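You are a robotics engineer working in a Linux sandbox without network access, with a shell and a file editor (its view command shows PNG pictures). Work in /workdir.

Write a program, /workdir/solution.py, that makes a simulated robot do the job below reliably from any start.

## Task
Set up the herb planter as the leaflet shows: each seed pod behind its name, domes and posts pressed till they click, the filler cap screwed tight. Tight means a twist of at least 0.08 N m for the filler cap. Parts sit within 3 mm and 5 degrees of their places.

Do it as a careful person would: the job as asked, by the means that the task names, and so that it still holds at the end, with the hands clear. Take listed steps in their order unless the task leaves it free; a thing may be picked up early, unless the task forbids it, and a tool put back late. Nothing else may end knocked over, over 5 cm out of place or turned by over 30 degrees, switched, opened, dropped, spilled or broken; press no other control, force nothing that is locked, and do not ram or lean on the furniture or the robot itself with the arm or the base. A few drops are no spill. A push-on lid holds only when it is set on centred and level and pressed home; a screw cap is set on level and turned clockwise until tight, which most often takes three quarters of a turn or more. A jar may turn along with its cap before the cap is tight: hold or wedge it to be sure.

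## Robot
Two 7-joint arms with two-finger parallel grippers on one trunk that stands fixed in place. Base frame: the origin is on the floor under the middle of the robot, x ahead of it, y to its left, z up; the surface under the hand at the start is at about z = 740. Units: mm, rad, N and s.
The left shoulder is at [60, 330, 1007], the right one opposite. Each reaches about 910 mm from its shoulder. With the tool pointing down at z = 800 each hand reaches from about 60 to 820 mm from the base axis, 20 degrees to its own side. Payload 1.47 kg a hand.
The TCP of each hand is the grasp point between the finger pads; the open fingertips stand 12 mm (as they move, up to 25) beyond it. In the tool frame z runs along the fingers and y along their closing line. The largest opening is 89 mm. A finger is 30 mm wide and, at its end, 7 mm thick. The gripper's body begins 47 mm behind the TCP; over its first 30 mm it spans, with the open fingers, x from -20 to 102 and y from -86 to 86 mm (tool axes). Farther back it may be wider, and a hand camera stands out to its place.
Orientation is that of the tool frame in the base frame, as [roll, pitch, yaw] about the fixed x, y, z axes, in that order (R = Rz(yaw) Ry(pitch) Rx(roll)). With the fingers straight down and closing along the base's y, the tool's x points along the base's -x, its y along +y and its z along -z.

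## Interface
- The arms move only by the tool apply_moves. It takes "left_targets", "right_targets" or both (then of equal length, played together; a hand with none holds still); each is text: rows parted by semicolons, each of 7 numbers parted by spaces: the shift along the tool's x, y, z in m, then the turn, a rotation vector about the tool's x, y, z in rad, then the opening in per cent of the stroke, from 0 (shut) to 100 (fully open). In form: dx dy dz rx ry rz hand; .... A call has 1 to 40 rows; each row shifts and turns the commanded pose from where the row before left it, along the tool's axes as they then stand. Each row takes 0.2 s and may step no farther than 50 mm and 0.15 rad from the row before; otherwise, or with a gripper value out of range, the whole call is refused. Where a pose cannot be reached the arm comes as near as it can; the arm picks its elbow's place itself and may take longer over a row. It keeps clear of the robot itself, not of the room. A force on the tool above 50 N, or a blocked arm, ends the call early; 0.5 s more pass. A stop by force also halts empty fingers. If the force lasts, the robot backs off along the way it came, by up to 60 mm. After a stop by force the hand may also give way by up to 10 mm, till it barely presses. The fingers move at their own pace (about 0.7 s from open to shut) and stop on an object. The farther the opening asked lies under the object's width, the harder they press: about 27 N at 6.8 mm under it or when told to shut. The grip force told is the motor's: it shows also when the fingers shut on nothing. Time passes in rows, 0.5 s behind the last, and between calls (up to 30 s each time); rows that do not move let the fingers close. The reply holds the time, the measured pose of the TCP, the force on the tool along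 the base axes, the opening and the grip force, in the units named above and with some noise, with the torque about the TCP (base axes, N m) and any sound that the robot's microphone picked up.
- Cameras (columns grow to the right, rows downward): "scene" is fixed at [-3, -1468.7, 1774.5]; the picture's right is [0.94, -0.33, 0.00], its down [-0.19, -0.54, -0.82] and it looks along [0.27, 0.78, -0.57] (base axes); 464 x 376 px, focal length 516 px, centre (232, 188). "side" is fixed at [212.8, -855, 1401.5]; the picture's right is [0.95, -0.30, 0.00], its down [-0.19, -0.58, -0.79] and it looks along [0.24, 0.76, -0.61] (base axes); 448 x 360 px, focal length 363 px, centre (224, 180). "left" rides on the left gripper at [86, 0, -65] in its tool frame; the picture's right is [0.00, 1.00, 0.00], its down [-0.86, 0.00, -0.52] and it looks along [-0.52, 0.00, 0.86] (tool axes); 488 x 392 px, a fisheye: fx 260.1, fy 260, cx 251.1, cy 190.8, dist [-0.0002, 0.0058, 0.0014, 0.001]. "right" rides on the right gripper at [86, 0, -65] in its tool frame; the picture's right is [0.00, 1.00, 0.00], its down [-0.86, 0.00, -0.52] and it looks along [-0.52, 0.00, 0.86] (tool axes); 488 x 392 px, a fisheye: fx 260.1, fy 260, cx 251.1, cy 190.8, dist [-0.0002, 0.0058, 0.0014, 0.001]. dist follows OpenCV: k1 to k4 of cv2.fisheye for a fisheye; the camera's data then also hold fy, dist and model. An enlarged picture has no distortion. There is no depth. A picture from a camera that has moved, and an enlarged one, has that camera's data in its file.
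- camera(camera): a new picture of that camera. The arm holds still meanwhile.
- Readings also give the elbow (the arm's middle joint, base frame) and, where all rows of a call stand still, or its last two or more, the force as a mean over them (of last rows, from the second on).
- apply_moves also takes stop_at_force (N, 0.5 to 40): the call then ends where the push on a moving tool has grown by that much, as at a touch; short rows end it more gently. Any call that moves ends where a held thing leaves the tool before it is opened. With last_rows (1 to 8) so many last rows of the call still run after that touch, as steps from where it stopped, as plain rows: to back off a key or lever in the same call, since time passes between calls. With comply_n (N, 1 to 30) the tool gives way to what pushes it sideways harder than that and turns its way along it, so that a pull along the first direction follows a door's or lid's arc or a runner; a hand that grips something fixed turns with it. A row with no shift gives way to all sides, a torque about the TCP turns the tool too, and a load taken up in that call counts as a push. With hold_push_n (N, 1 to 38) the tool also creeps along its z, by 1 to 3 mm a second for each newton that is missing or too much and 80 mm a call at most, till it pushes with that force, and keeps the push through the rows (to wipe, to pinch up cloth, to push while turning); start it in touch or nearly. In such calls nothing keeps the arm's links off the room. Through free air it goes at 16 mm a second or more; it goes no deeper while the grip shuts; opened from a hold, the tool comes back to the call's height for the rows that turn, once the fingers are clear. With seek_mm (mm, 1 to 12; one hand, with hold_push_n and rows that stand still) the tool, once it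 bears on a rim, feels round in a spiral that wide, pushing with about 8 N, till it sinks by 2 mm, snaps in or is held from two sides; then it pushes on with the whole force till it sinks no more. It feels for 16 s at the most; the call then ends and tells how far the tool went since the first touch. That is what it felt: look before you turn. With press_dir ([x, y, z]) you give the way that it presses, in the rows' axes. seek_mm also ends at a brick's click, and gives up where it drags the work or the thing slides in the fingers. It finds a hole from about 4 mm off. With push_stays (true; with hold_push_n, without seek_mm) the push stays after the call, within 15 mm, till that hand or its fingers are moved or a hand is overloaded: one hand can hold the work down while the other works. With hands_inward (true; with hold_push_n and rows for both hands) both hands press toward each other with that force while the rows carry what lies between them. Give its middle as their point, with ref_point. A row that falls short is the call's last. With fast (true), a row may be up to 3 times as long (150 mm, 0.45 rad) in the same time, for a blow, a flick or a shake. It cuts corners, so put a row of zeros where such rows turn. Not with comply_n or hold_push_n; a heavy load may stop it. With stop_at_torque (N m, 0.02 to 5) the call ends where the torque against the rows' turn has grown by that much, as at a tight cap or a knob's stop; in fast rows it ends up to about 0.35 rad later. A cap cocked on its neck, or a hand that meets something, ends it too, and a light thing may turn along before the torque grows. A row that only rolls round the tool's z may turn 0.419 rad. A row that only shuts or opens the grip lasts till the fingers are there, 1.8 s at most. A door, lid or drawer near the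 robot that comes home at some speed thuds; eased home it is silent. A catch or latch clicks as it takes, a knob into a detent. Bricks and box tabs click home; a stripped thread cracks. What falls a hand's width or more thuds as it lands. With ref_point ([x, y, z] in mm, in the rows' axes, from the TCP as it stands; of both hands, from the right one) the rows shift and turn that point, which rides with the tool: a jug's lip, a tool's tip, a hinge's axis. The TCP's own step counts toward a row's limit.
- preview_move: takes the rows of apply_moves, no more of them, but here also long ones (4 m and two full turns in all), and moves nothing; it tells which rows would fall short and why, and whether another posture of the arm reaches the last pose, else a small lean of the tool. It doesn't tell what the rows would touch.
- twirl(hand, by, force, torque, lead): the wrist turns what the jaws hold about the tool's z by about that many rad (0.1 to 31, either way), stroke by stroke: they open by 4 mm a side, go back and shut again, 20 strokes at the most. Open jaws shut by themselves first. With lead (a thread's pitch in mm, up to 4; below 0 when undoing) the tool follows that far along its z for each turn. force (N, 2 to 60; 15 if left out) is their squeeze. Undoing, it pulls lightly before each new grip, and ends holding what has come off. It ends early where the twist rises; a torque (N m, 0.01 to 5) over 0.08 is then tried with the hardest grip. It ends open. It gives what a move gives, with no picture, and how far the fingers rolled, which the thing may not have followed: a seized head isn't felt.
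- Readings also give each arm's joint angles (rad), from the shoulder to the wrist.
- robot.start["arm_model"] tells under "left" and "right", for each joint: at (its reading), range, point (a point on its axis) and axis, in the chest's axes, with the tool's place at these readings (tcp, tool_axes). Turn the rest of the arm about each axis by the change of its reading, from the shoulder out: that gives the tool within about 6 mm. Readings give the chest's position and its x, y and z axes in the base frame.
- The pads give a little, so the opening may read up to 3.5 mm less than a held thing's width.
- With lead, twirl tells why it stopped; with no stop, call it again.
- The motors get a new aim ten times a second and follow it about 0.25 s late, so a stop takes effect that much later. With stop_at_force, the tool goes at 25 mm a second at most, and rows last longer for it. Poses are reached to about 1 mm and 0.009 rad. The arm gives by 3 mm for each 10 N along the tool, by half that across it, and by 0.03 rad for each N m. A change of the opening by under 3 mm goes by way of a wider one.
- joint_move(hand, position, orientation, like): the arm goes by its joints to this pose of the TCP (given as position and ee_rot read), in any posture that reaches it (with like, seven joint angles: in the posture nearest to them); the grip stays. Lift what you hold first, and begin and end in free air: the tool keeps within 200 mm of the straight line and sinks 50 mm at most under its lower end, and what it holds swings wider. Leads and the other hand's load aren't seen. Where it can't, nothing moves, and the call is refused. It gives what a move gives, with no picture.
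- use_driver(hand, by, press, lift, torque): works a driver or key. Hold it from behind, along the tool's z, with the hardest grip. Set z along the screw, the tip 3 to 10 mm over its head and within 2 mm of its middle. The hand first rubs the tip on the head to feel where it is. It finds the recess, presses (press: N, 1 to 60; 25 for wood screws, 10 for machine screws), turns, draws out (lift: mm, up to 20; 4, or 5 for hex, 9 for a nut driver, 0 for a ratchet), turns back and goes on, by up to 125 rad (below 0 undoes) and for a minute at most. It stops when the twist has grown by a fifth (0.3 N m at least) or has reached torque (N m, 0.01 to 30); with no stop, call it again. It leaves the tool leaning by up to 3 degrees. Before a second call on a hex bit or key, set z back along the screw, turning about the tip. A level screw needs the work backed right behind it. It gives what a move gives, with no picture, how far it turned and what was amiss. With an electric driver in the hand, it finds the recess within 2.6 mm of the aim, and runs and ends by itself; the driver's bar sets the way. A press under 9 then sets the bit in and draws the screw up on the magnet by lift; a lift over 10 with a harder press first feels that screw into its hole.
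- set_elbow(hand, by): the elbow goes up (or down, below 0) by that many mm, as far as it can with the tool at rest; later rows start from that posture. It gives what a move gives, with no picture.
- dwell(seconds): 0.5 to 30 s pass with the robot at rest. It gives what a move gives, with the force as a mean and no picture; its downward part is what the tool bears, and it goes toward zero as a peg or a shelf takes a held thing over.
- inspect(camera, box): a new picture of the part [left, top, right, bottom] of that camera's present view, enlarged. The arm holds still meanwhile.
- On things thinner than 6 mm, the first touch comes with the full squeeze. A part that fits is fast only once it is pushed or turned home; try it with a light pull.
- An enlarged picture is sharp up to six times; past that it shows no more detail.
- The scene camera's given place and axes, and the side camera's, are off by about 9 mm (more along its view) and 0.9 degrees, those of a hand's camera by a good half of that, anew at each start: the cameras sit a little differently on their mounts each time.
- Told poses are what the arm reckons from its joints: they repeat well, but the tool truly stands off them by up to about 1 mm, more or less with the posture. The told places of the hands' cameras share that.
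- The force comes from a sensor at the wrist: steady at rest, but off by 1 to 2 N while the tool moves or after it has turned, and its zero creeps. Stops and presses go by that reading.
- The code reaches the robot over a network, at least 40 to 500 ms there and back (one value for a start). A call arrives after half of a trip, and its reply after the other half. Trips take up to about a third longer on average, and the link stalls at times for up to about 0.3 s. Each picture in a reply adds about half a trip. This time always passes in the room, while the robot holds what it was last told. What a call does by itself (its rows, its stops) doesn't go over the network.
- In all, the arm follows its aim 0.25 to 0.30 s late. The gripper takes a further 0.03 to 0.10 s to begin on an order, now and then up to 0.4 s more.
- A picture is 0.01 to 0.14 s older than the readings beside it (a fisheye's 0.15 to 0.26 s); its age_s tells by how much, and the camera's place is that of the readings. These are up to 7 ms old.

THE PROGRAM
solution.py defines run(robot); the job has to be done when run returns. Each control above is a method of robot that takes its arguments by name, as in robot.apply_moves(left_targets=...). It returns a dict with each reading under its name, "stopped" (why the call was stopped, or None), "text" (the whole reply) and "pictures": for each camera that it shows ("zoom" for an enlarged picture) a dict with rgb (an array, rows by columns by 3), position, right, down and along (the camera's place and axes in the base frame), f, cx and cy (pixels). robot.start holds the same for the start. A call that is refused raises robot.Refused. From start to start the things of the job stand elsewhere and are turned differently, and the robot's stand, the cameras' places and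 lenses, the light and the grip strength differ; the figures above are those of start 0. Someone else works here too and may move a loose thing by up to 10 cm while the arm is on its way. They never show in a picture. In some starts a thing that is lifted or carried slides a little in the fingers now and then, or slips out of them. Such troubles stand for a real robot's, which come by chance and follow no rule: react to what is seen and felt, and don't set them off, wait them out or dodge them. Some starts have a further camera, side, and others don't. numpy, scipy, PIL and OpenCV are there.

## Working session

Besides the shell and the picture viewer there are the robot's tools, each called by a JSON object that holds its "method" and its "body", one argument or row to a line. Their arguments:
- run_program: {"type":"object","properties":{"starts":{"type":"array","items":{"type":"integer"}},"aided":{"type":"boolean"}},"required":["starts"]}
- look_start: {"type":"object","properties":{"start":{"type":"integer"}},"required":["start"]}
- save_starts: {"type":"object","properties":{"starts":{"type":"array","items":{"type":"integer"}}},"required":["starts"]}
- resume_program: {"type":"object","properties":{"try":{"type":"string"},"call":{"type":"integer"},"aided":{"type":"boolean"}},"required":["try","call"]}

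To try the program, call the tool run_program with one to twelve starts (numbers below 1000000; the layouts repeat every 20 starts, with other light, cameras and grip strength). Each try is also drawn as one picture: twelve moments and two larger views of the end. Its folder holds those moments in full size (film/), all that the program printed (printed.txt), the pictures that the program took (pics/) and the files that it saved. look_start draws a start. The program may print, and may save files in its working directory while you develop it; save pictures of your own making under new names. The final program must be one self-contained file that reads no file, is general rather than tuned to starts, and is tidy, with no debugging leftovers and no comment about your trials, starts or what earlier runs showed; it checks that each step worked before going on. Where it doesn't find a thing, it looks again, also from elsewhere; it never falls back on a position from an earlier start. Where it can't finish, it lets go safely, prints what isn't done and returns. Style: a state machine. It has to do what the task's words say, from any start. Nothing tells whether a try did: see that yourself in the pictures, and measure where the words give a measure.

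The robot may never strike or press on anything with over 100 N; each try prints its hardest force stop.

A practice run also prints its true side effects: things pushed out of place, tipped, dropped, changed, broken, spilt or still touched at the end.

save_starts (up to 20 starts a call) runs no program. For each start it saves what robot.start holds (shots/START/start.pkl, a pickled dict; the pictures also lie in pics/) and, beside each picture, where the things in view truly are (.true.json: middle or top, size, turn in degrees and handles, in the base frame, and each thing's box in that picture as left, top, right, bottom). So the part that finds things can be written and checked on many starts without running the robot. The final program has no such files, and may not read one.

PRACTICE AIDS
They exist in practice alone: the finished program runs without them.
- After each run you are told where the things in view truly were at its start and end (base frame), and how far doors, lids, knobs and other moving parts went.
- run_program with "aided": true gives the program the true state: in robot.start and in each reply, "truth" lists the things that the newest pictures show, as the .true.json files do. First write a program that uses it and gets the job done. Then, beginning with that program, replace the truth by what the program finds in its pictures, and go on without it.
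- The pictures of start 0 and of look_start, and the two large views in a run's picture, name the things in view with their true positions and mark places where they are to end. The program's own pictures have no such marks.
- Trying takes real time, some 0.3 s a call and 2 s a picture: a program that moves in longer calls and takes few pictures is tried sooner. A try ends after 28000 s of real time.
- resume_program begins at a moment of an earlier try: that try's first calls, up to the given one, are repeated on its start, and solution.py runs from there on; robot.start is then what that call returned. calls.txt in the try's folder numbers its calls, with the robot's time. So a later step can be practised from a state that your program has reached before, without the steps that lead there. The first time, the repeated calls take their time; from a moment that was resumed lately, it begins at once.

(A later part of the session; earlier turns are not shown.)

View /workdir/dev/sheet_right0.png

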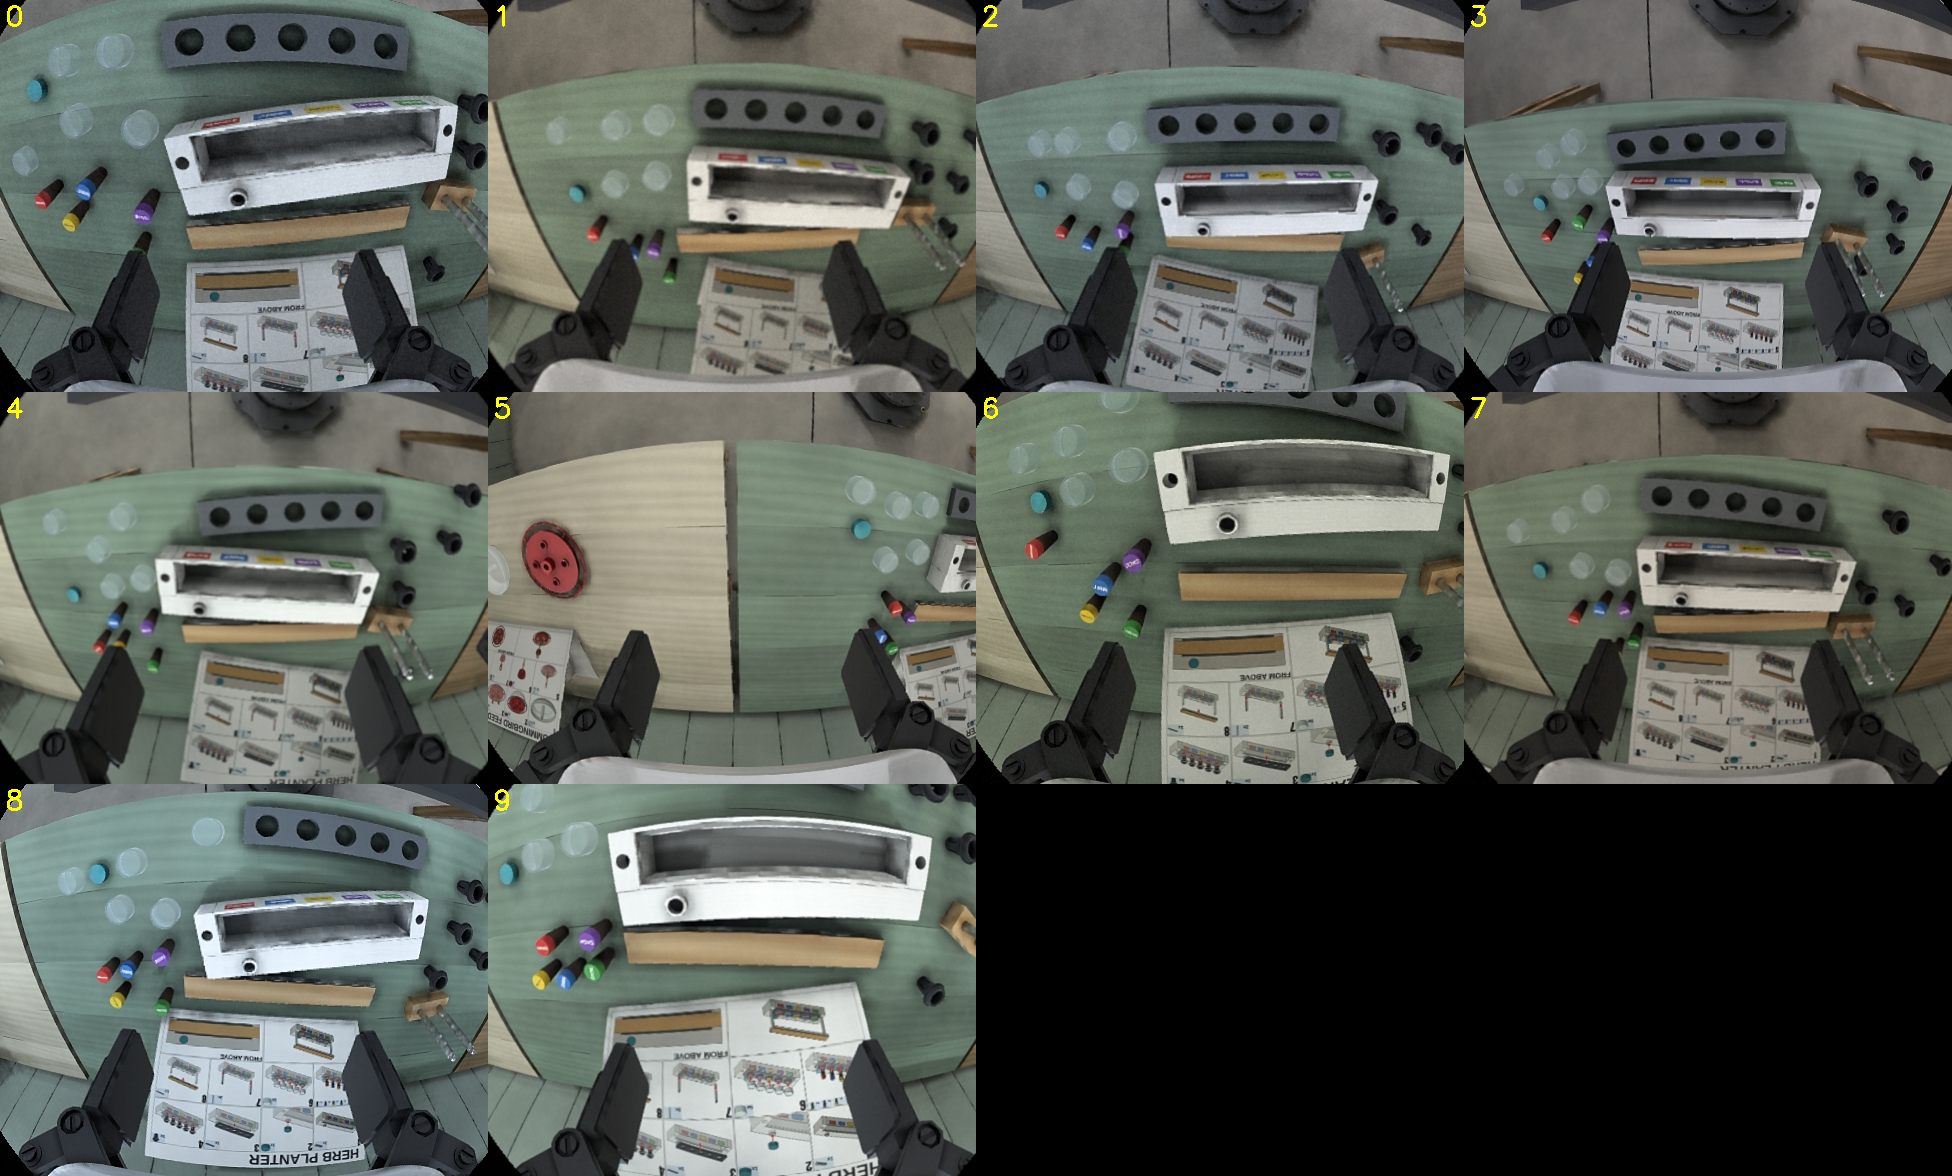

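View /workdir/dev/sheet_left1.png

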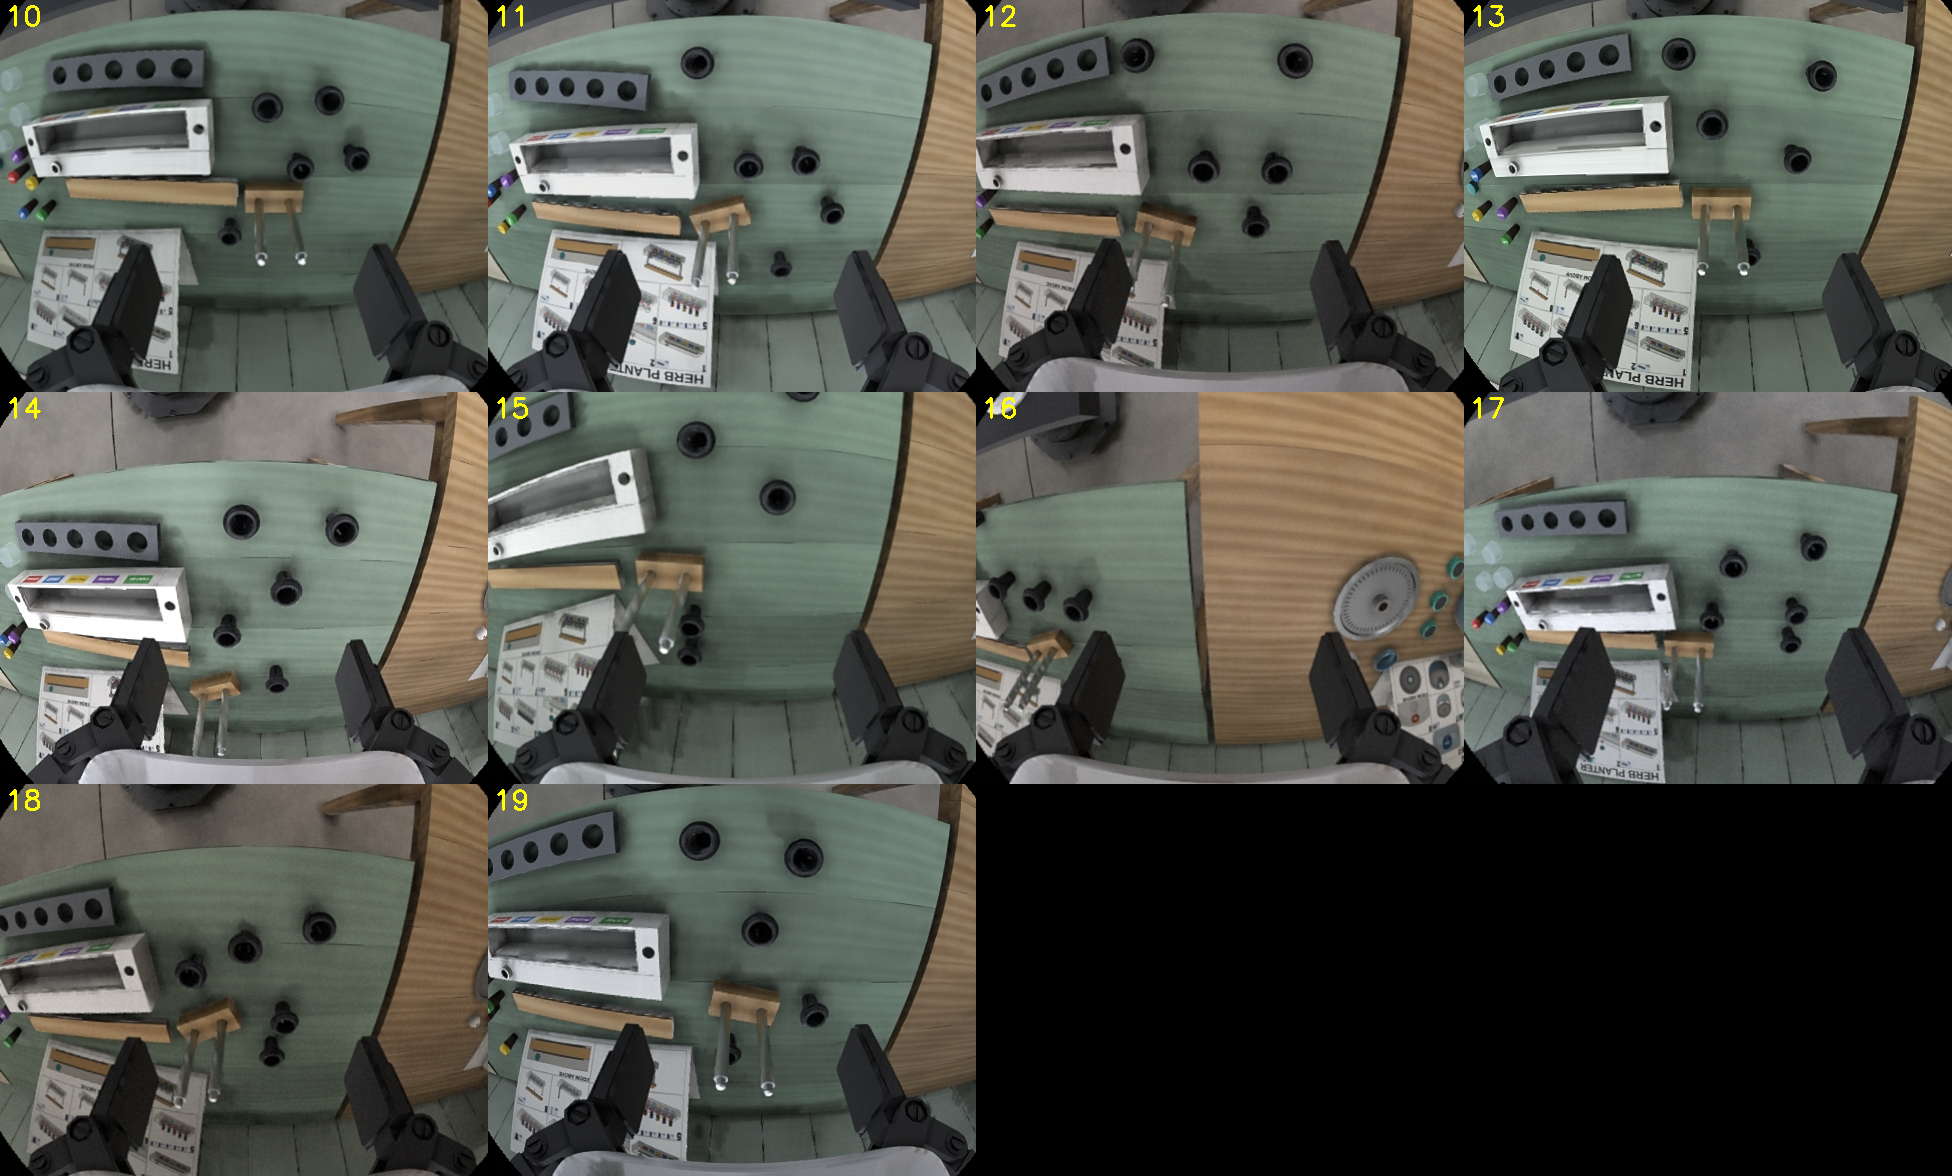

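```bash
cd /workdir; cat > dev/base.py <<'E'
import math, pickle
import numpy as np, cv2
from scipy.spatial.transform import Rotation as Rot

def down(yaw=0.0, lean=0.0):
    """tool down; yaw about base z; lean>0 tips the fingers back toward camera side (camera looks more straight down)"""
    R = Rot.from_euler('z', yaw).as_matrix() @ np.diag([-1., 1., -1.])
    return R @ Rot.from_euler('y', lean).as_matrix()

class Arm:
    def __init__(s, robot):
        s.r = robot; s.last = robot.start; s.open = {'left': 100., 'right': 100.}
    def pose(s, h):
        return np.array(s.last[h + '_position'], float), Rot.from_euler('xyz', s.last[h + '_ee_rot']).as_matrix()
    def rows(s, h, p, R, g, step=45., rstep=.14):
        p0, R0 = s.pose(h)
        rv = Rot.from_matrix(R0.T @ R).as_rotvec()
        n = max(1, math.ceil(np.linalg.norm(p - p0) / step), math.ceil(np.linalg.norm(rv) / rstep))
        out = []
        for i in range(n):
            Ri = R0 @ Rot.from_rotvec(rv * i / n).as_matrix()
            out.append([*(Ri.T @ (p - p0) / n / 1000), *(rv / n), g])
        return out
    def send(s, h, rows, **k):
        t = '; '.join(' '.join('%.6f' % v for v in r) for r in rows)
        s.last = s.r.apply_moves(**{h + '_targets': t}, **k)
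        return s.last
    def go(s, h, p, R=None, g=None, step=45., **k):
        if R is None: R = s.pose(h)[1]
        if g is not None: s.open[h] = g
        rows = s.rows(h, np.array(p, float), R, s.open[h], step)
        return s.send(h, rows, **k)
    def say(s, tag, h):
        L = s.last
        print(tag, 't', L['time'], 'p', L[h + '_position'], 'r', L[h + '_ee_rot'], 'F', L[h + '_ft_force'], 'T', L[h + '_wrist_torque'], 'w', L[h + '_gripper_width'], 'g', L[h + '_grasp_force'], 'stop', L['stopped'], list(L.get('pictures', {})))
E
cat dev/base.py > solution.py; cat >> solution.py <<'E'

def run(robot):
    a = Arm(robot)
    for t in robot.start.get('truth', []): print(t)
    a.go('left', [300, 400, 1100], down()); a.say('l', 'left'); print(a.last['text'])
    a.go('right', [560, -40, 1050], down(0, -0.45)); a.say('r', 'right')
    r = robot.camera(camera='right'); print(r['text'], r.keys())
    for b in ([120, 60, 370, 260], [100, 120, 250, 240], [240, 120, 390, 240]):
        r = robot.inspect(camera='right', box=b); print(r['text'], {k: (v if k != 'rgb' else v.shape) for k, v in r['pictures']['zoom'].items()})
E
```

```text
(no output)
```

{"method": "run_program", "body": {
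  "starts": [0],
  "aided": true
}}

```text
start 0: the program ran to its end; ended at 7 s after 6 calls; force stops 0; side effects: none; picture: runs/003_start0/film.png
truly, at the start (base frame, mm): planter tank middle [476.0, -35.0, 775.0], turned -81.0 degrees; planting deck middle [340.0, -79.0, 748.0], turned -89.0 degrees; net pot middle [347.0, 351.0, 767.0], turned -176.0 degrees; basil seed pod middle [646.0, -313.0, 772.0], turned -74.0 degrees; net pot middle [473.0, 366.0, 767.0], turned -14.0 degrees; sage seed pod middle [559.0, -279.0, 772.0], turned -101.0 degrees; net pot middle [392.0, 207.0, 767.0], turned 179.0 degrees; thyme seed pod middle [580.0, -422.0, 772.0], turned -99.0 degrees; net pot middle [739.0, 267.0, 767.0], turned 35.0 degrees; mint seed pod middle [518.0, -364.0, 772.0], turned -112.0 degrees; net pot middle [468.0, 228.0, 767.0], turned -25.0 degrees; chives seed pod middle [538.0, -468.0, 772.0], turned -92.0 degrees; lamp bar middle [616.0, -44.0, 750.0], turned -84.0 degrees; grow dome middle [341.0, -300.0, 755.0], turned -100.0 degrees; grow dome middle [337.0, -383.0, 755.0], turned -96.0 degrees; grow dome middle [482.0, -527.0, 755.0], turned -74.0 degrees
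truly, at the end (base frame, mm): planter tank middle [476.0, -35.0, 775.0], turned -81.0 degrees; planting deck middle [340.0, -79.0, 748.0], turned -89.0 degrees; net pot middle [347.0, 351.0, 767.0], turned -176.0 degrees; basil seed pod middle [646.0, -313.0, 772.0], turned -74.0 degrees; net pot middle [473.0, 366.0, 767.0], turned -14.0 degrees; sage seed pod middle [559.0, -279.0, 772.0], turned -101.0 degrees; net pot middle [392.0, 207.0, 767.0], turned 179.0 degrees; thyme seed pod middle [580.0, -422.0, 772.0], turned -99.0 degrees; net pot middle [739.0, 267.0, 767.0], turned 35.0 degrees; mint seed pod middle [518.0, -364.0, 772.0], turned -112.0 degrees; net pot middle [468.0, 228.0, 767.0], turned -25.0 degrees; chives seed pod middle [538.0, -468.0, 772.0], turned -92.0 degrees; lamp bar middle [616.0, -44.0, 750.0], turned -84.0 degrees; grow dome middle [341.0, -300.0, 755.0], turned -100.0 degrees; grow dome middle [337.0, -383.0, 755.0], turned -96.0 degrees; grow dome middle [482.0, -527.0, 755.0], turned -74.0 degrees
0, 750.0], 'size': [372.0, 48.0, 20.0], 'yaw': -84.0, 'tilt': 0, 'foot_top_z': [740.0, 760.0]}
{'name': 'grow dome', 'centre': [341.0, -300.0, 755.0], 'size': [47.0, 47.0, 31.0], 'yaw': -100.0, 'tilt': 0, 'foot_top_z': [740.0, 771.0]}
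{'name': 'grow dome', 'centre': [337.0, -383.0, 755.0], 'size': [47.0, 47.0, 31.0], 'yaw': -96.0, 'tilt': 0, 'foot_top_z': [740.0, 771.0]}
{'name': 'grow dome', 'centre': [482.0, -527.0, 755.0], 'size': [47.0, 47.0, 31.0], 'yaw': -74.0, 'tilt': 0, 'foot_top_z': [740.0, 771.0]}
l t 2.7 p [301.2, 399.9, 1099.4] r [3.14, -0.002, 3.14] F [-0.1, -0.1, 0.1] T [0.01, -0.02, 0.01] w 88.8 g 0.0 stop None []
time: 2.7
left_position: [301.2, 399.9, 1099.4]
left_ee_rot: [3.14, -0.002, 3.14]
left_ft_force: [-0.1, -0.1, 0.1]
left_wrist_torque: [0.01, -0.02, 0.01]
left_gripper_width: 88.8
left_grasp_force: 0.0
left_joint angles: [0.85, -1.04, -0.559, 2.248, -0.492, 1.827, -2.735]
left_elbow: [-70.9, 520.9, 1193.9]
right_position: [444.4, -128.4, 1008.0]
right_ee_rot: [-3.142, 0.0, 3.142]
right_ft_force: [0.1, -0.1, 0.0]
right_wrist_torque: [0.02, 0.01, -0.01]
right_gripper_width: 88.8
right_grasp_force: 0.1
right_joint angles: [0.82, -0.15, -0.318, 2.077, -0.051, 1.208, -2.618]
right_elbow: [75.9, -337.1, 1303.8]
left joints allow a turn about the tool's z of: [1.396, -6.283]
chest position: [0.1, -0.0, 1007.0]
chest axes: [[1.0, 0.0, 0.0], [0.0, 1.0, 0.0], [0.0, 0.0, 1.0]]
r t 4.6 p [560.1, -39.7, 1050.3] r [-3.138, 0.45, -3.138] F [0.3, -0.3, 0.5] T [0.06, 0.06, 0.02] w 88.8 g 0.1 stop None []
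taken dict_keys(['stopped', 'text', 'taken', 'truth', 'pictures'])
1.63 times; it has an f, cx and cy of its own {'position': array([ 453.6,  -39.7, 1069.7]), 'right': array([-0.0027,  1.    , -0.0042]), 'down': array([0.5442, 0.0049, 0.839 ]), 'along': array([ 0.839 ,  0.    , -0.5442]), 'f': 423.6, 'cx': 258.0, 'cy': 309.3, 'age_s': 0.205, 'rgb': (488, 488, 3)}
2.80 times; it has an f, cx and cy of its own {'position': array([ 453.6,  -39.7, 1069.8]), 'right': array([-0.0027,  1.    , -0.0041]), 'down': array([0.5442, 0.0049, 0.839 ]), 'along': array([ 0.839 ,  0.    , -0.5442]), 'f': 727.7, 'cx': 491.1, 'cy': 280.3, 'age_s': 0.208, 'rgb': (488, 488, 3)}
2.88 times; it has an f, cx and cy of its own {'position': array([ 453.7,  -39.7, 1069.7]), 'right': array([-0.0027,  1.    , -0.0042]), 'down': array([0.5443, 0.0049, 0.8389]), 'along': array([ 0.8389,  0.    , -0.5443]), 'f': 748.7, 'cx': 32.5, 'cy': 280.4, 'age_s': 0.202, 'rgb': (488, 488, 3)}
```

```bash
cd /workdir; ls -R runs/003_start0 | head -50; cat runs/003_start0/calls.txt; python3 -c "
import cv2,glob,numpy as np
fs=sorted(glob.glob('runs/003_start0/pics/*.png'));print(fs)
ims=[cv2.resize(cv2.imread(f),(600,600)) for f in fs[-4:]]
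cv2.imwrite('dev/v.png',np.vstack([np.hstack([cv2.rotate(i,cv2.ROTATE_180) for i in ims[:2]]),np.hstack([cv2.rotate(i,cv2.ROTATE_180) for i in ims[2:]])]))"
```

```text
runs/003_start0:
calls.txt
film
film.png
pics
printed.txt
solution.py

runs/003_start0/film:
00_0s.png
01_0s.png
02_0s.png
03_5s.png
04_5s.png
05_5s.png
06_5s.png
07_5s.png
08_5s.png
09_7s.png
10_7s.png
11_7s.png

runs/003_start0/pics:
000_left.json
000_left.png
000_right.json
000_right.png
000_scene.json
000_scene.png
000_side.json
000_side.png
003_right.json
003_right.png
004_zoom.json
004_zoom.png
006_zoom.json
006_zoom.png
007_zoom.json
007_zoom.png
1 2.7 s apply_moves
2 4.6 s apply_moves
3 4.9 s camera
4 5.3 s inspect
5 5.8 s inspect
6 6.3 s inspect
['runs/003_start0/pics/000_left.png', 'runs/003_start0/pics/000_right.png', 'runs/003_start0/pics/000_scene.png', 'runs/003_start0/pics/000_side.png', 'runs/003_start0/pics/003_right.png', 'runs/003_start0/pics/004_zoom.png', 'runs/003_start0/pics/006_zoom.png', 'runs/003_start0/pics/007_zoom.png']
```

View /workdir/dev/v.png

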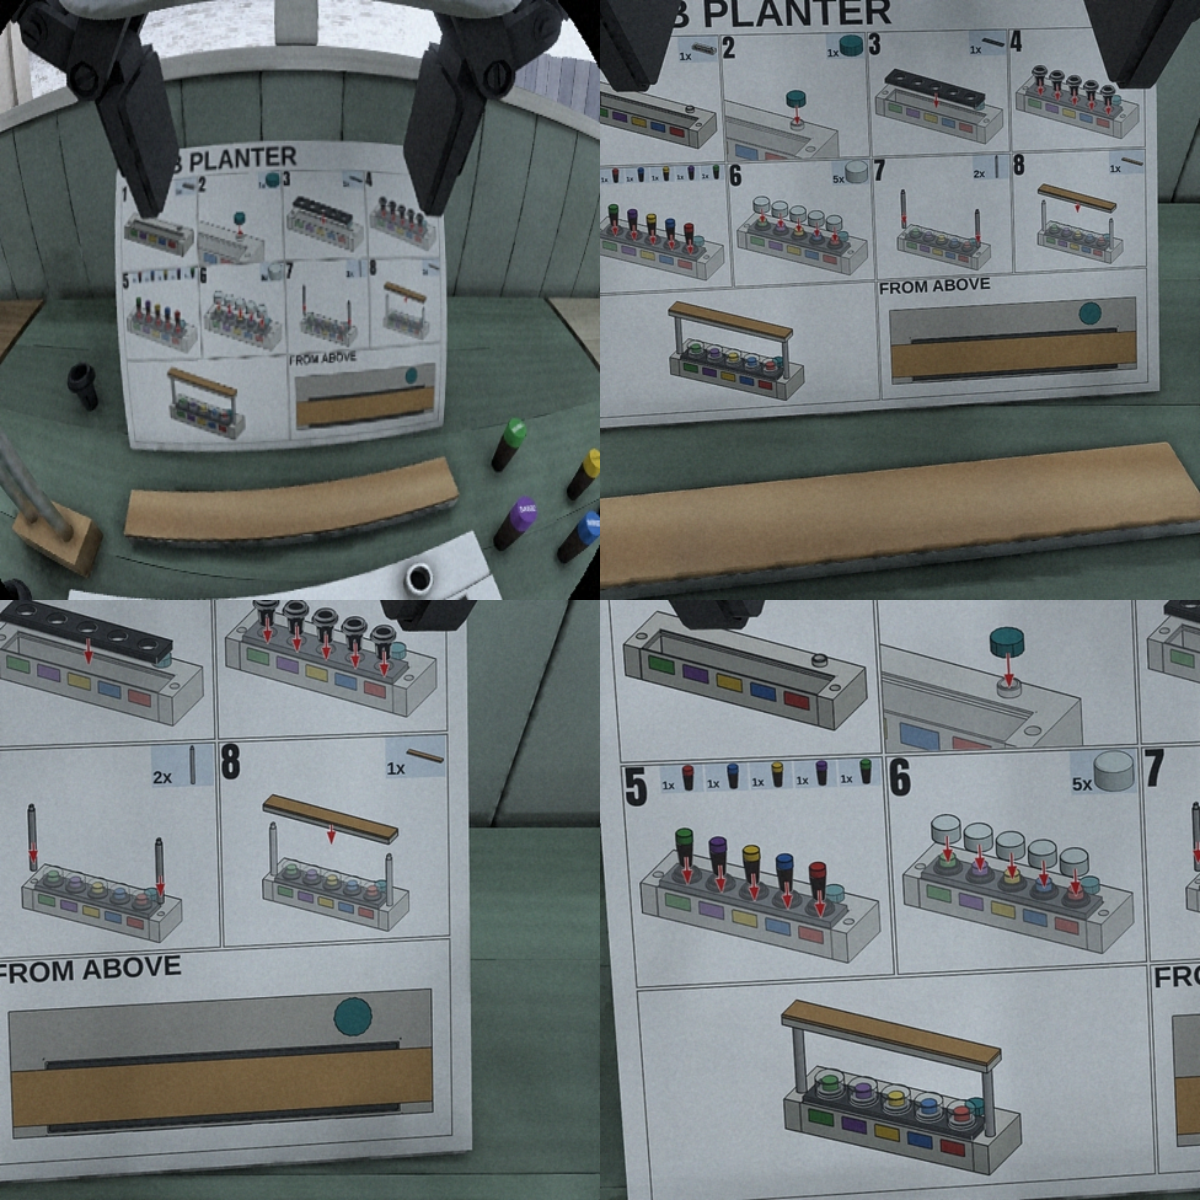

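```bash
cd /workdir; cat >> dev/base.py <<'E'

def proj(c, P):
    d = np.atleast_2d(np.asarray(P, float)) - c['position']
    x, y, z = d @ c['right'], d @ c['down'], d @ c['along']
    if c.get('model') == 'fisheye':
        r = np.hypot(x, y) + 1e-9; th = np.arctan2(r, z); k = c['dist']
        td = th * (1 + k[0] * th**2 + k[1] * th**4 + k[2] * th**6 + k[3] * th**8)
        return np.stack([c['cx'] + c['f'] * td * x / r, c['cy'] + c['fy'] * td * y / r], -1)
    return np.stack([c['cx'] + c['f'] * x / z, c['cy'] + c['f'] * y / z], -1)

def campose(target, yaw, elev, dist):
    """tool pose such that the camera looks at target along azimuth yaw, elev below horizontal"""
    lean = elev - math.atan2(.856, .517)
    R = down(yaw, lean)
    al = R @ np.array([-.517, 0, .856])
    return np.array(target, float) - al * dist - R @ np.array([86, 0, -65.]), R

def zoom(a, h, P, half):
    c = a.r.camera(camera=h)['pictures'][h]
    u, v = proj(c, P)[0]
    r = a.r.inspect(camera=h, box=[int(u - half), int(v - half), int(u + half), int(v + half)])
    return r['pictures']['zoom']
E
cat dev/base.py > solution.py; cat >> solution.py <<'E'

def run(robot):
    a = Arm(robot); out = {}
    def look(name, h, P, yaw, elev, dist, half, aim=None):
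        p, R = campose(P if aim is None else aim, math.radians(yaw), math.radians(elev), dist)
        a.go(h, p, R); a.say(name, h)
        out[name] = zoom(a, h, P, half)
    a.go('left', [300, 400, 1100], down())
    look('tankR', 'right', [495, -170, 800], 9, 85, 260, 70)
    look('tankM', 'right', [476, -35, 800], 9, 85, 330, 150)
    look('tankL', 'right', [450, 100, 800], 9, 85, 260, 70)
    look('tankF', 'right', [476, -120, 790], 9, 40, 260, 100)
    look('neck', 'right', [527, -147, 805], 9, 25, 220, 40)
    look('deck', 'right', [340, -170, 750], 0, 60, 260, 70)
    look('pod', 'right', [559, -279, 772], 0, 25, 260, 45)
    look('cap', 'right', [390, -445, 750], 0, 40, 260, 60)
    look('dome', 'right', [482, -527, 755], 0, 25, 280, 40)
    look('dometop', 'right', [482, -527, 755], 0, 85, 230, 45)
    a.go('right', [400, -400, 1100], down())
    look('pottop', 'left', [473, 366, 790], 0, 90, 220, 45)
    look('pot', 'left', [473, 366, 767], 0, 20, 260, 45)
    a.go('left', [400, 400, 1100], down())
    look('posts', 'left', [590, 230, 840], 0, 30, 330, 100)
    look('posts2', 'left', [590, 230, 920], 0, 30, 250, 60)
    pickle.dump(out, open('looks.pkl', 'wb'))
E
python3 - <<'E'
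import pickle, numpy as np
from scipy.spatial.transform import Rotation as Rot
for i in range(20):
    s=pickle.load(open(f'/workdir/shots/{i}/start.pkl','rb'))
    o=''
    for h in ('left','right'):
        c=s['pictures'][h]; R=Rot.from_euler('xyz',s[h+'_ee_rot']).as_matrix()
        o+=f" {np.round(R.T@(c['position']-s[h+'_position']),1)} {np.round(R.T@c['along'],3)} {c['f']} {c['rgb'].shape[:2]} {c.get('model')}"
    print(i,o,s['pictures']['scene']['position'],s['pictures']['side']['position'], s['arm_model']['left']['point'][0])
E
```

```text
0  [ 86.    1.3 -65.1] [-0.519 -0.001  0.855] 260.1 (392, 488) fisheye [ 86.9   0.5 -64. ] [-0.517 -0.001  0.856] 260.1 (392, 488) fisheye [   -3.  -1468.7  1774.5] [ 212.8 -855.  1401.5] [60.0, 330.0, 0.0]
1  [ 86.4   1.7 -65.4] [-0.516 -0.     0.856] 260.1 (392, 488) fisheye [ 87.    0.1 -63.6] [-0.517  0.     0.856] 260.1 (392, 488) fisheye [ 346.  1195.5 1570.7] [ 988.7  668.2 1480. ] [60.0, 330.0, 0.0]
2  [ 86.3  -1.7 -65.5] [-0.516  0.001  0.857] 260.1 (392, 488) fisheye [ 85.2  -0.2 -64.1] [-0.515  0.001  0.857] 260.1 (392, 488) fisheye [ 405.9  555.7 1739.2] [1015.7  267.2 1739.6] [60.0, 330.0, 0.0]
3  [ 85.   -0.2 -65.1] [-0.518  0.     0.856] 260.1 (392, 488) fisheye [ 86.2   0.8 -64. ] [-0.516  0.     0.856] 260.1 (392, 488) fisheye [ -12.8 -972.6 1822.4] [ 671.4 -776.9 1658.8] [60.0, 330.0, 0.0]
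4  [ 87.9   0.4 -65.5] [-0.518  0.002  0.855] 260.1 (392, 488) fisheye [ 86.6  -0.5 -64. ] [-0.518  0.001  0.855] 260.1 (392, 488) fisheye [  54.1 -814.4 1484.6] [1026.3 -482.  1680.1] [60.0, 330.0, 0.0]
5  [ 85.6   0.8 -65.4] [-0.518 -0.001  0.856] 260.1 (392, 488) fisheye [ 86.6   0.7 -64.4] [-0.517 -0.001  0.856] 260.1 (392, 488) fisheye [ 134.4  509.2 2043.6] [ 1100.6 -1140.6  1679.9] [60.0, 330.0, 0.0]
6  [ 85.1  -1.2 -65.5] [-0.515  0.001  0.857] 260.1 (392, 488) fisheye [ 85.8   0.6 -64.2] [-0.516 -0.001  0.857] 260.1 (392, 488) fisheye [ 266.8 -731.3 1481.1] [ 920.3  622.5 1482. ] [60.0, 330.0, 0.0]
7  [ 87.6   0.3 -65.3] [-0.518 -0.     0.856] 260.1 (392, 488) fisheye [ 86.6  -0.6 -64.3] [-0.517 -0.002  0.856] 260.1 (392, 488) fisheye [ 564.2 -665.6 1630.2] [-256.7 -867.1 2176.7] [60.0, 330.0, 0.0]
8  [ 87.7   1.  -65.5] [-0.516  0.001  0.856] 260.1 (392, 488) fisheye [ 87.3  -0.4 -63.8] [-0.517  0.     0.856] 260.1 (392, 488) fisheye [ 644.1 -685.6 1504.7] [ 121.8  169.8 1783.9] [60.0, 330.0, 0.0]
9  [ 86.2  -1.6 -65.6] [-0.517 -0.     0.856] 260.1 (392, 488) fisheye [ 85.7  -0.3 -63.9] [-0.518  0.001  0.856] 260.1 (392, 488) fisheye [-106.7  318.2 1651.2] [ 145.7 -761.8 1479.2] [60.0, 330.0, 0.0]
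10  [ 85.1  -0.8 -65.4] [-0.517 -0.001  0.856] 260.1 (392, 488) fisheye [ 85.8   0.7 -64. ] [-0.516 -0.001  0.857] 260.1 (392, 488) fisheye [ 772.7 -504.5 1659.8] [  -27.6 -1039.6  2252.3] [60.0, 330.0, 0.0]
11  [ 87.6  -0.5 -65.5] [-0.516  0.001  0.856] 260.1 (392, 488) fisheye [ 86.6  -0.6 -64. ] [-0.517 -0.001  0.856] 260.1 (392, 488) fisheye [ 697.7  597.4 1478.6] [ 162.5 -796.8 1478.3] [60.0, 330.0, 0.0]
12  [ 85.3   1.4 -65.6] [-0.518  0.     0.855] 260.1 (392, 488) fisheye [ 87.    0.9 -63.7] [-0.517  0.     0.856] 260.1 (392, 488) fisheye [ 913.8  402.8 1664.3] [ 118.9  761.4 1926.2] [60.0, 330.0, 0.0]
13  [ 86.6  -1.4 -65.5] [-0.518 -0.002  0.855] 260.1 (392, 488) fisheye [ 85.5  -0.3 -63.8] [-0.518 -0.002  0.855] 260.1 (392, 488) fisheye [ 915.6  637.4 1879.5] [  85.5   32.6 1862.7] [60.0, 330.0, 0.0]
14  [ 83.9  -0.8 -63. ] [-0.518 -0.001  0.856] 260.1 (392, 488) fisheye [ 85.6   0.5 -63.6] [-0.517 -0.002  0.856] 260.1 (392, 488) fisheye [  356.3 -1162.   1562.6] [ -247.5 -1312.1  1754.9] [60.0, 330.0, 0.0]
15  [ 86.1   1.7 -65.5] [-0.516  0.001  0.857] 260.1 (392, 488) fisheye [ 86.9   0.6 -63.7] [-0.515  0.001  0.857] 260.1 (392, 488) fisheye [ -90.9  396.2 1599.6] [1064.   674.3 1836.6] [60.0, 330.0, 0.0]
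16  [ 85.3  -0.4 -65.3] [-0.519  0.001  0.855] 260.1 (392, 488) fisheye [ 86.1   0.5 -63.9] [-0.519  0.     0.855] 260.1 (392, 488) fisheye [ 830.3  819.8 1535.6] [ -487.3 -1690.9  2036.1] [60.0, 330.0, 0.0]
17  [ 85.4  -1.2 -65.1] [-0.517 -0.     0.856] 260.1 (392, 488) fisheye [ 86.4   0.1 -63.7] [-0.517 -0.002  0.856] 260.1 (392, 488) fisheye [ 261.  -794.5 1412.5] [   20.4 -1394.9  1791.8] [60.0, 330.0, 0.0]
18  [ 85.4  -1.  -65.4] [-0.518 -0.     0.856] 260.1 (392, 488) fisheye [ 85.7   0.3 -64. ] [-0.519 -0.     0.855] 260.1 (392, 488) fisheye [ 951.5 -758.  1489.6] [  26.1 -720.  1489.3] [60.0, 330.0, 0.0]
19  [ 85.3  -0.6 -65.5] [-0.516  0.001  0.856] 260.1 (392, 488) fisheye [ 85.9   0.3 -63.8] [-0.517  0.002  0.856] 260.1 (392, 488) fisheye [ 159.3 -701.4 1473.9] [1160.8 -292.6 1474. ] [60.0, 330.0, 0.0]
```

{"method": "run_program", "body": {
  "starts": [0]
}}

```text
start 0: the program ran to its end; ended at 48 s after 45 calls; force stops 0; side effects: none; picture: runs/004_start0/film.png
truly, at the start (base frame, mm): planter tank middle [476.0, -35.0, 775.0], turned -81.0 degrees; planting deck middle [340.0, -79.0, 748.0], turned -89.0 degrees; net pot middle [347.0, 351.0, 767.0], turned -176.0 degrees; basil seed pod middle [646.0, -313.0, 772.0], turned -74.0 degrees; net pot middle [473.0, 366.0, 767.0], turned -14.0 degrees; sage seed pod middle [559.0, -279.0, 772.0], turned -101.0 degrees; net pot middle [392.0, 207.0, 767.0], turned 179.0 degrees; thyme seed pod middle [580.0, -422.0, 772.0], turned -99.0 degrees; net pot middle [739.0, 267.0, 767.0], turned 35.0 degrees; mint seed pod middle [518.0, -364.0, 772.0], turned -112.0 degrees; net pot middle [468.0, 228.0, 767.0], turned -25.0 degrees; chives seed pod middle [538.0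, -468.0, 772.0], turned -92.0 degrees; lamp bar middle [616.0, -44.0, 750.0], turned -84.0 degrees; grow dome middle [341.0, -300.0, 755.0], turned -100.0 degrees; grow dome middle [337.0, -383.0, 755.0], turned -96.0 degrees; grow dome middle [482.0, -527.0, 755.0], turned -74.0 degrees
truly, at the end (base frame, mm): planter tank middle [476.0, -35.0, 775.0], turned -81.0 degrees; planting deck middle [340.0, -79.0, 748.0], turned -89.0 degrees; net pot middle [347.0, 351.0, 767.0], turned -176.0 degrees; basil seed pod middle [646.0, -313.0, 772.0], turned -74.0 degrees; net pot middle [473.0, 366.0, 767.0], turned -14.0 degrees; sage seed pod middle [559.0, -279.0, 772.0], turned -101.0 degrees; net pot middle [392.0, 207.0, 767.0], turned 179.0 degrees; thyme seed pod middle [580.0, -422.0, 772.0], turned -99.0 degrees; net pot middle [739.0, 267.0, 767.0], turned 35.0 degrees; mint seed pod middle [518.0, -364.0, 772.0], turned -112.0 degrees; net pot middle [468.0, 228.0, 767.0], turned -25.0 degrees; chives seed pod middle [538.0, -468.0, 772.0], turned -92.0 degrees; lamp bar middle [616.0, -44.0, 750.0], turned -84.0 degrees; grow dome middle [341.0, -300.0, 755.0], turned -100.0 degrees; grow dome middle [337.0, -383.0, 755.0], turned -96.0 degrees; grow dome middle [482.0, -527.0, 755.0], turned -74.0 degrees
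tankR t 3.9 p [520.9, -165.9, 962.1] r [3.14, -0.457, -2.986] F [0.3, 0.3, -0.1] T [-0.07, 0.04, 0.02] w 88.8 g 0.1 stop None []
tankM t 6.4 p [495.1, -32.5, 1032.3] r [-3.14, -0.456, -2.988] F [-0.1, 0.0, -0.7] T [-0.05, 0.02, 0.0] w 88.8 g 0.1 stop None []
tankL t 9.1 p [474.3, 96.0, 967.2] r [-3.138, -0.454, -2.983] F [-0.4, 0.4, -0.2] T [-0.07, -0.03, 0.02] w 88.8 g 0.1 stop None []
tankF t 12.5 p [381.2, -135.7, 922.9] r [3.135, 0.331, -2.983] F [0.9, -0.2, 0.0] T [0.03, 0.13, 0.01] w 88.8 g 0.1 stop None []
neck t 14.7 p [435.9, -161.1, 892.0] r [-3.14, 0.59, -2.985] F [0.3, -0.2, 0.3] T [0.06, 0.06, 0.02] w 88.8 g 0.1 stop None []
deck t 18.2 p [295.7, -170.3, 908.0] r [3.142, -0.016, -3.141] F [0.0, 0.1, 0.1] T [-0.02, 0.01, 0.0] w 88.8 g 0.0 stop None []
pod t 21.8 p [430.3, -279.2, 875.6] r [-3.14, 0.588, 3.14] F [0.8, -0.4, 0.6] T [0.08, 0.15, 0.02] w 88.8 g 0.2 stop None []
cap t 24.6 p [293.0, -442.4, 883.0] r [3.133, 0.333, -3.136] F [0.3, 0.1, 0.6] T [0.01, 0.09, 0.0] w 88.8 g 0.0 stop None []
dome t 27.0 p [332.3, -520.9, 870.1] r [3.138, 0.552, 3.117] F [0.4, -0.2, 0.4] T [0.06, 0.08, 0.01] w 88.8 g 0.0 stop None []
dometop t 30.6 p [510.0, -526.4, 887.7] r [3.138, -0.452, -3.135] F [0.1, 0.7, -0.1] T [-0.09, 0.02, 0.04] w 88.8 g 0.0 stop None []
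pottop t 36.1 p [513.7, 366.0, 911.7] r [-3.14, -0.541, -3.136] F [0.6, 0.3, 0.8] T [-0.04, 0.0, 0.02] w 88.8 g 0.0 stop None []
pot t 39.6 p [351.7, 365.8, 862.3] r [3.14, 0.578, 3.136] F [-0.4, -0.2, -0.3] T [0.03, -0.05, 0.02] w 88.8 g 0.2 stop None []
posts t 44.4 p [410.2, 229.4, 989.4] r [3.138, 0.501, 3.14] F [-0.5, -0.4, -0.5] T [0.05, -0.08, 0.03] w 88.8 g 0.0 stop None []
posts2 t 46.6 p [481.4, 230.3, 1029.6] r [3.141, 0.501, 3.14] F [-0.3, -0.3, -0.2] T [0.04, -0.03, 0.04] w 88.8 g 0.1 stop None []
```

```bash
cd /workdir; ls runs/004_start0; python3 -c "
import cv2,pickle,numpy as np
o=pickle.load(open('runs/004_start0/looks.pkl','rb'))
ims=[]
for k,v in o.items():
    im=cv2.rotate(v['rgb'],cv2.ROTATE_180).copy(); cv2.putText(im,k,(5,20),0,.7,(255,255,0),2); ims.append(im)
ims+=[ims[0]*0]*2
cv2.imwrite('dev/v.png',np.vstack([np.hstack(ims[r*3:r*3+3]) for r in range(2)])[...,::-1])
cv2.imwrite('dev/v2.png',np.vstack([np.hstack(ims[6+r*4:6+r*4+4]) for r in range(2)])[...,::-1])
"
```

```text
calls.txt
film
film.png
looks.pkl
pics
printed.txt
solution.py
```

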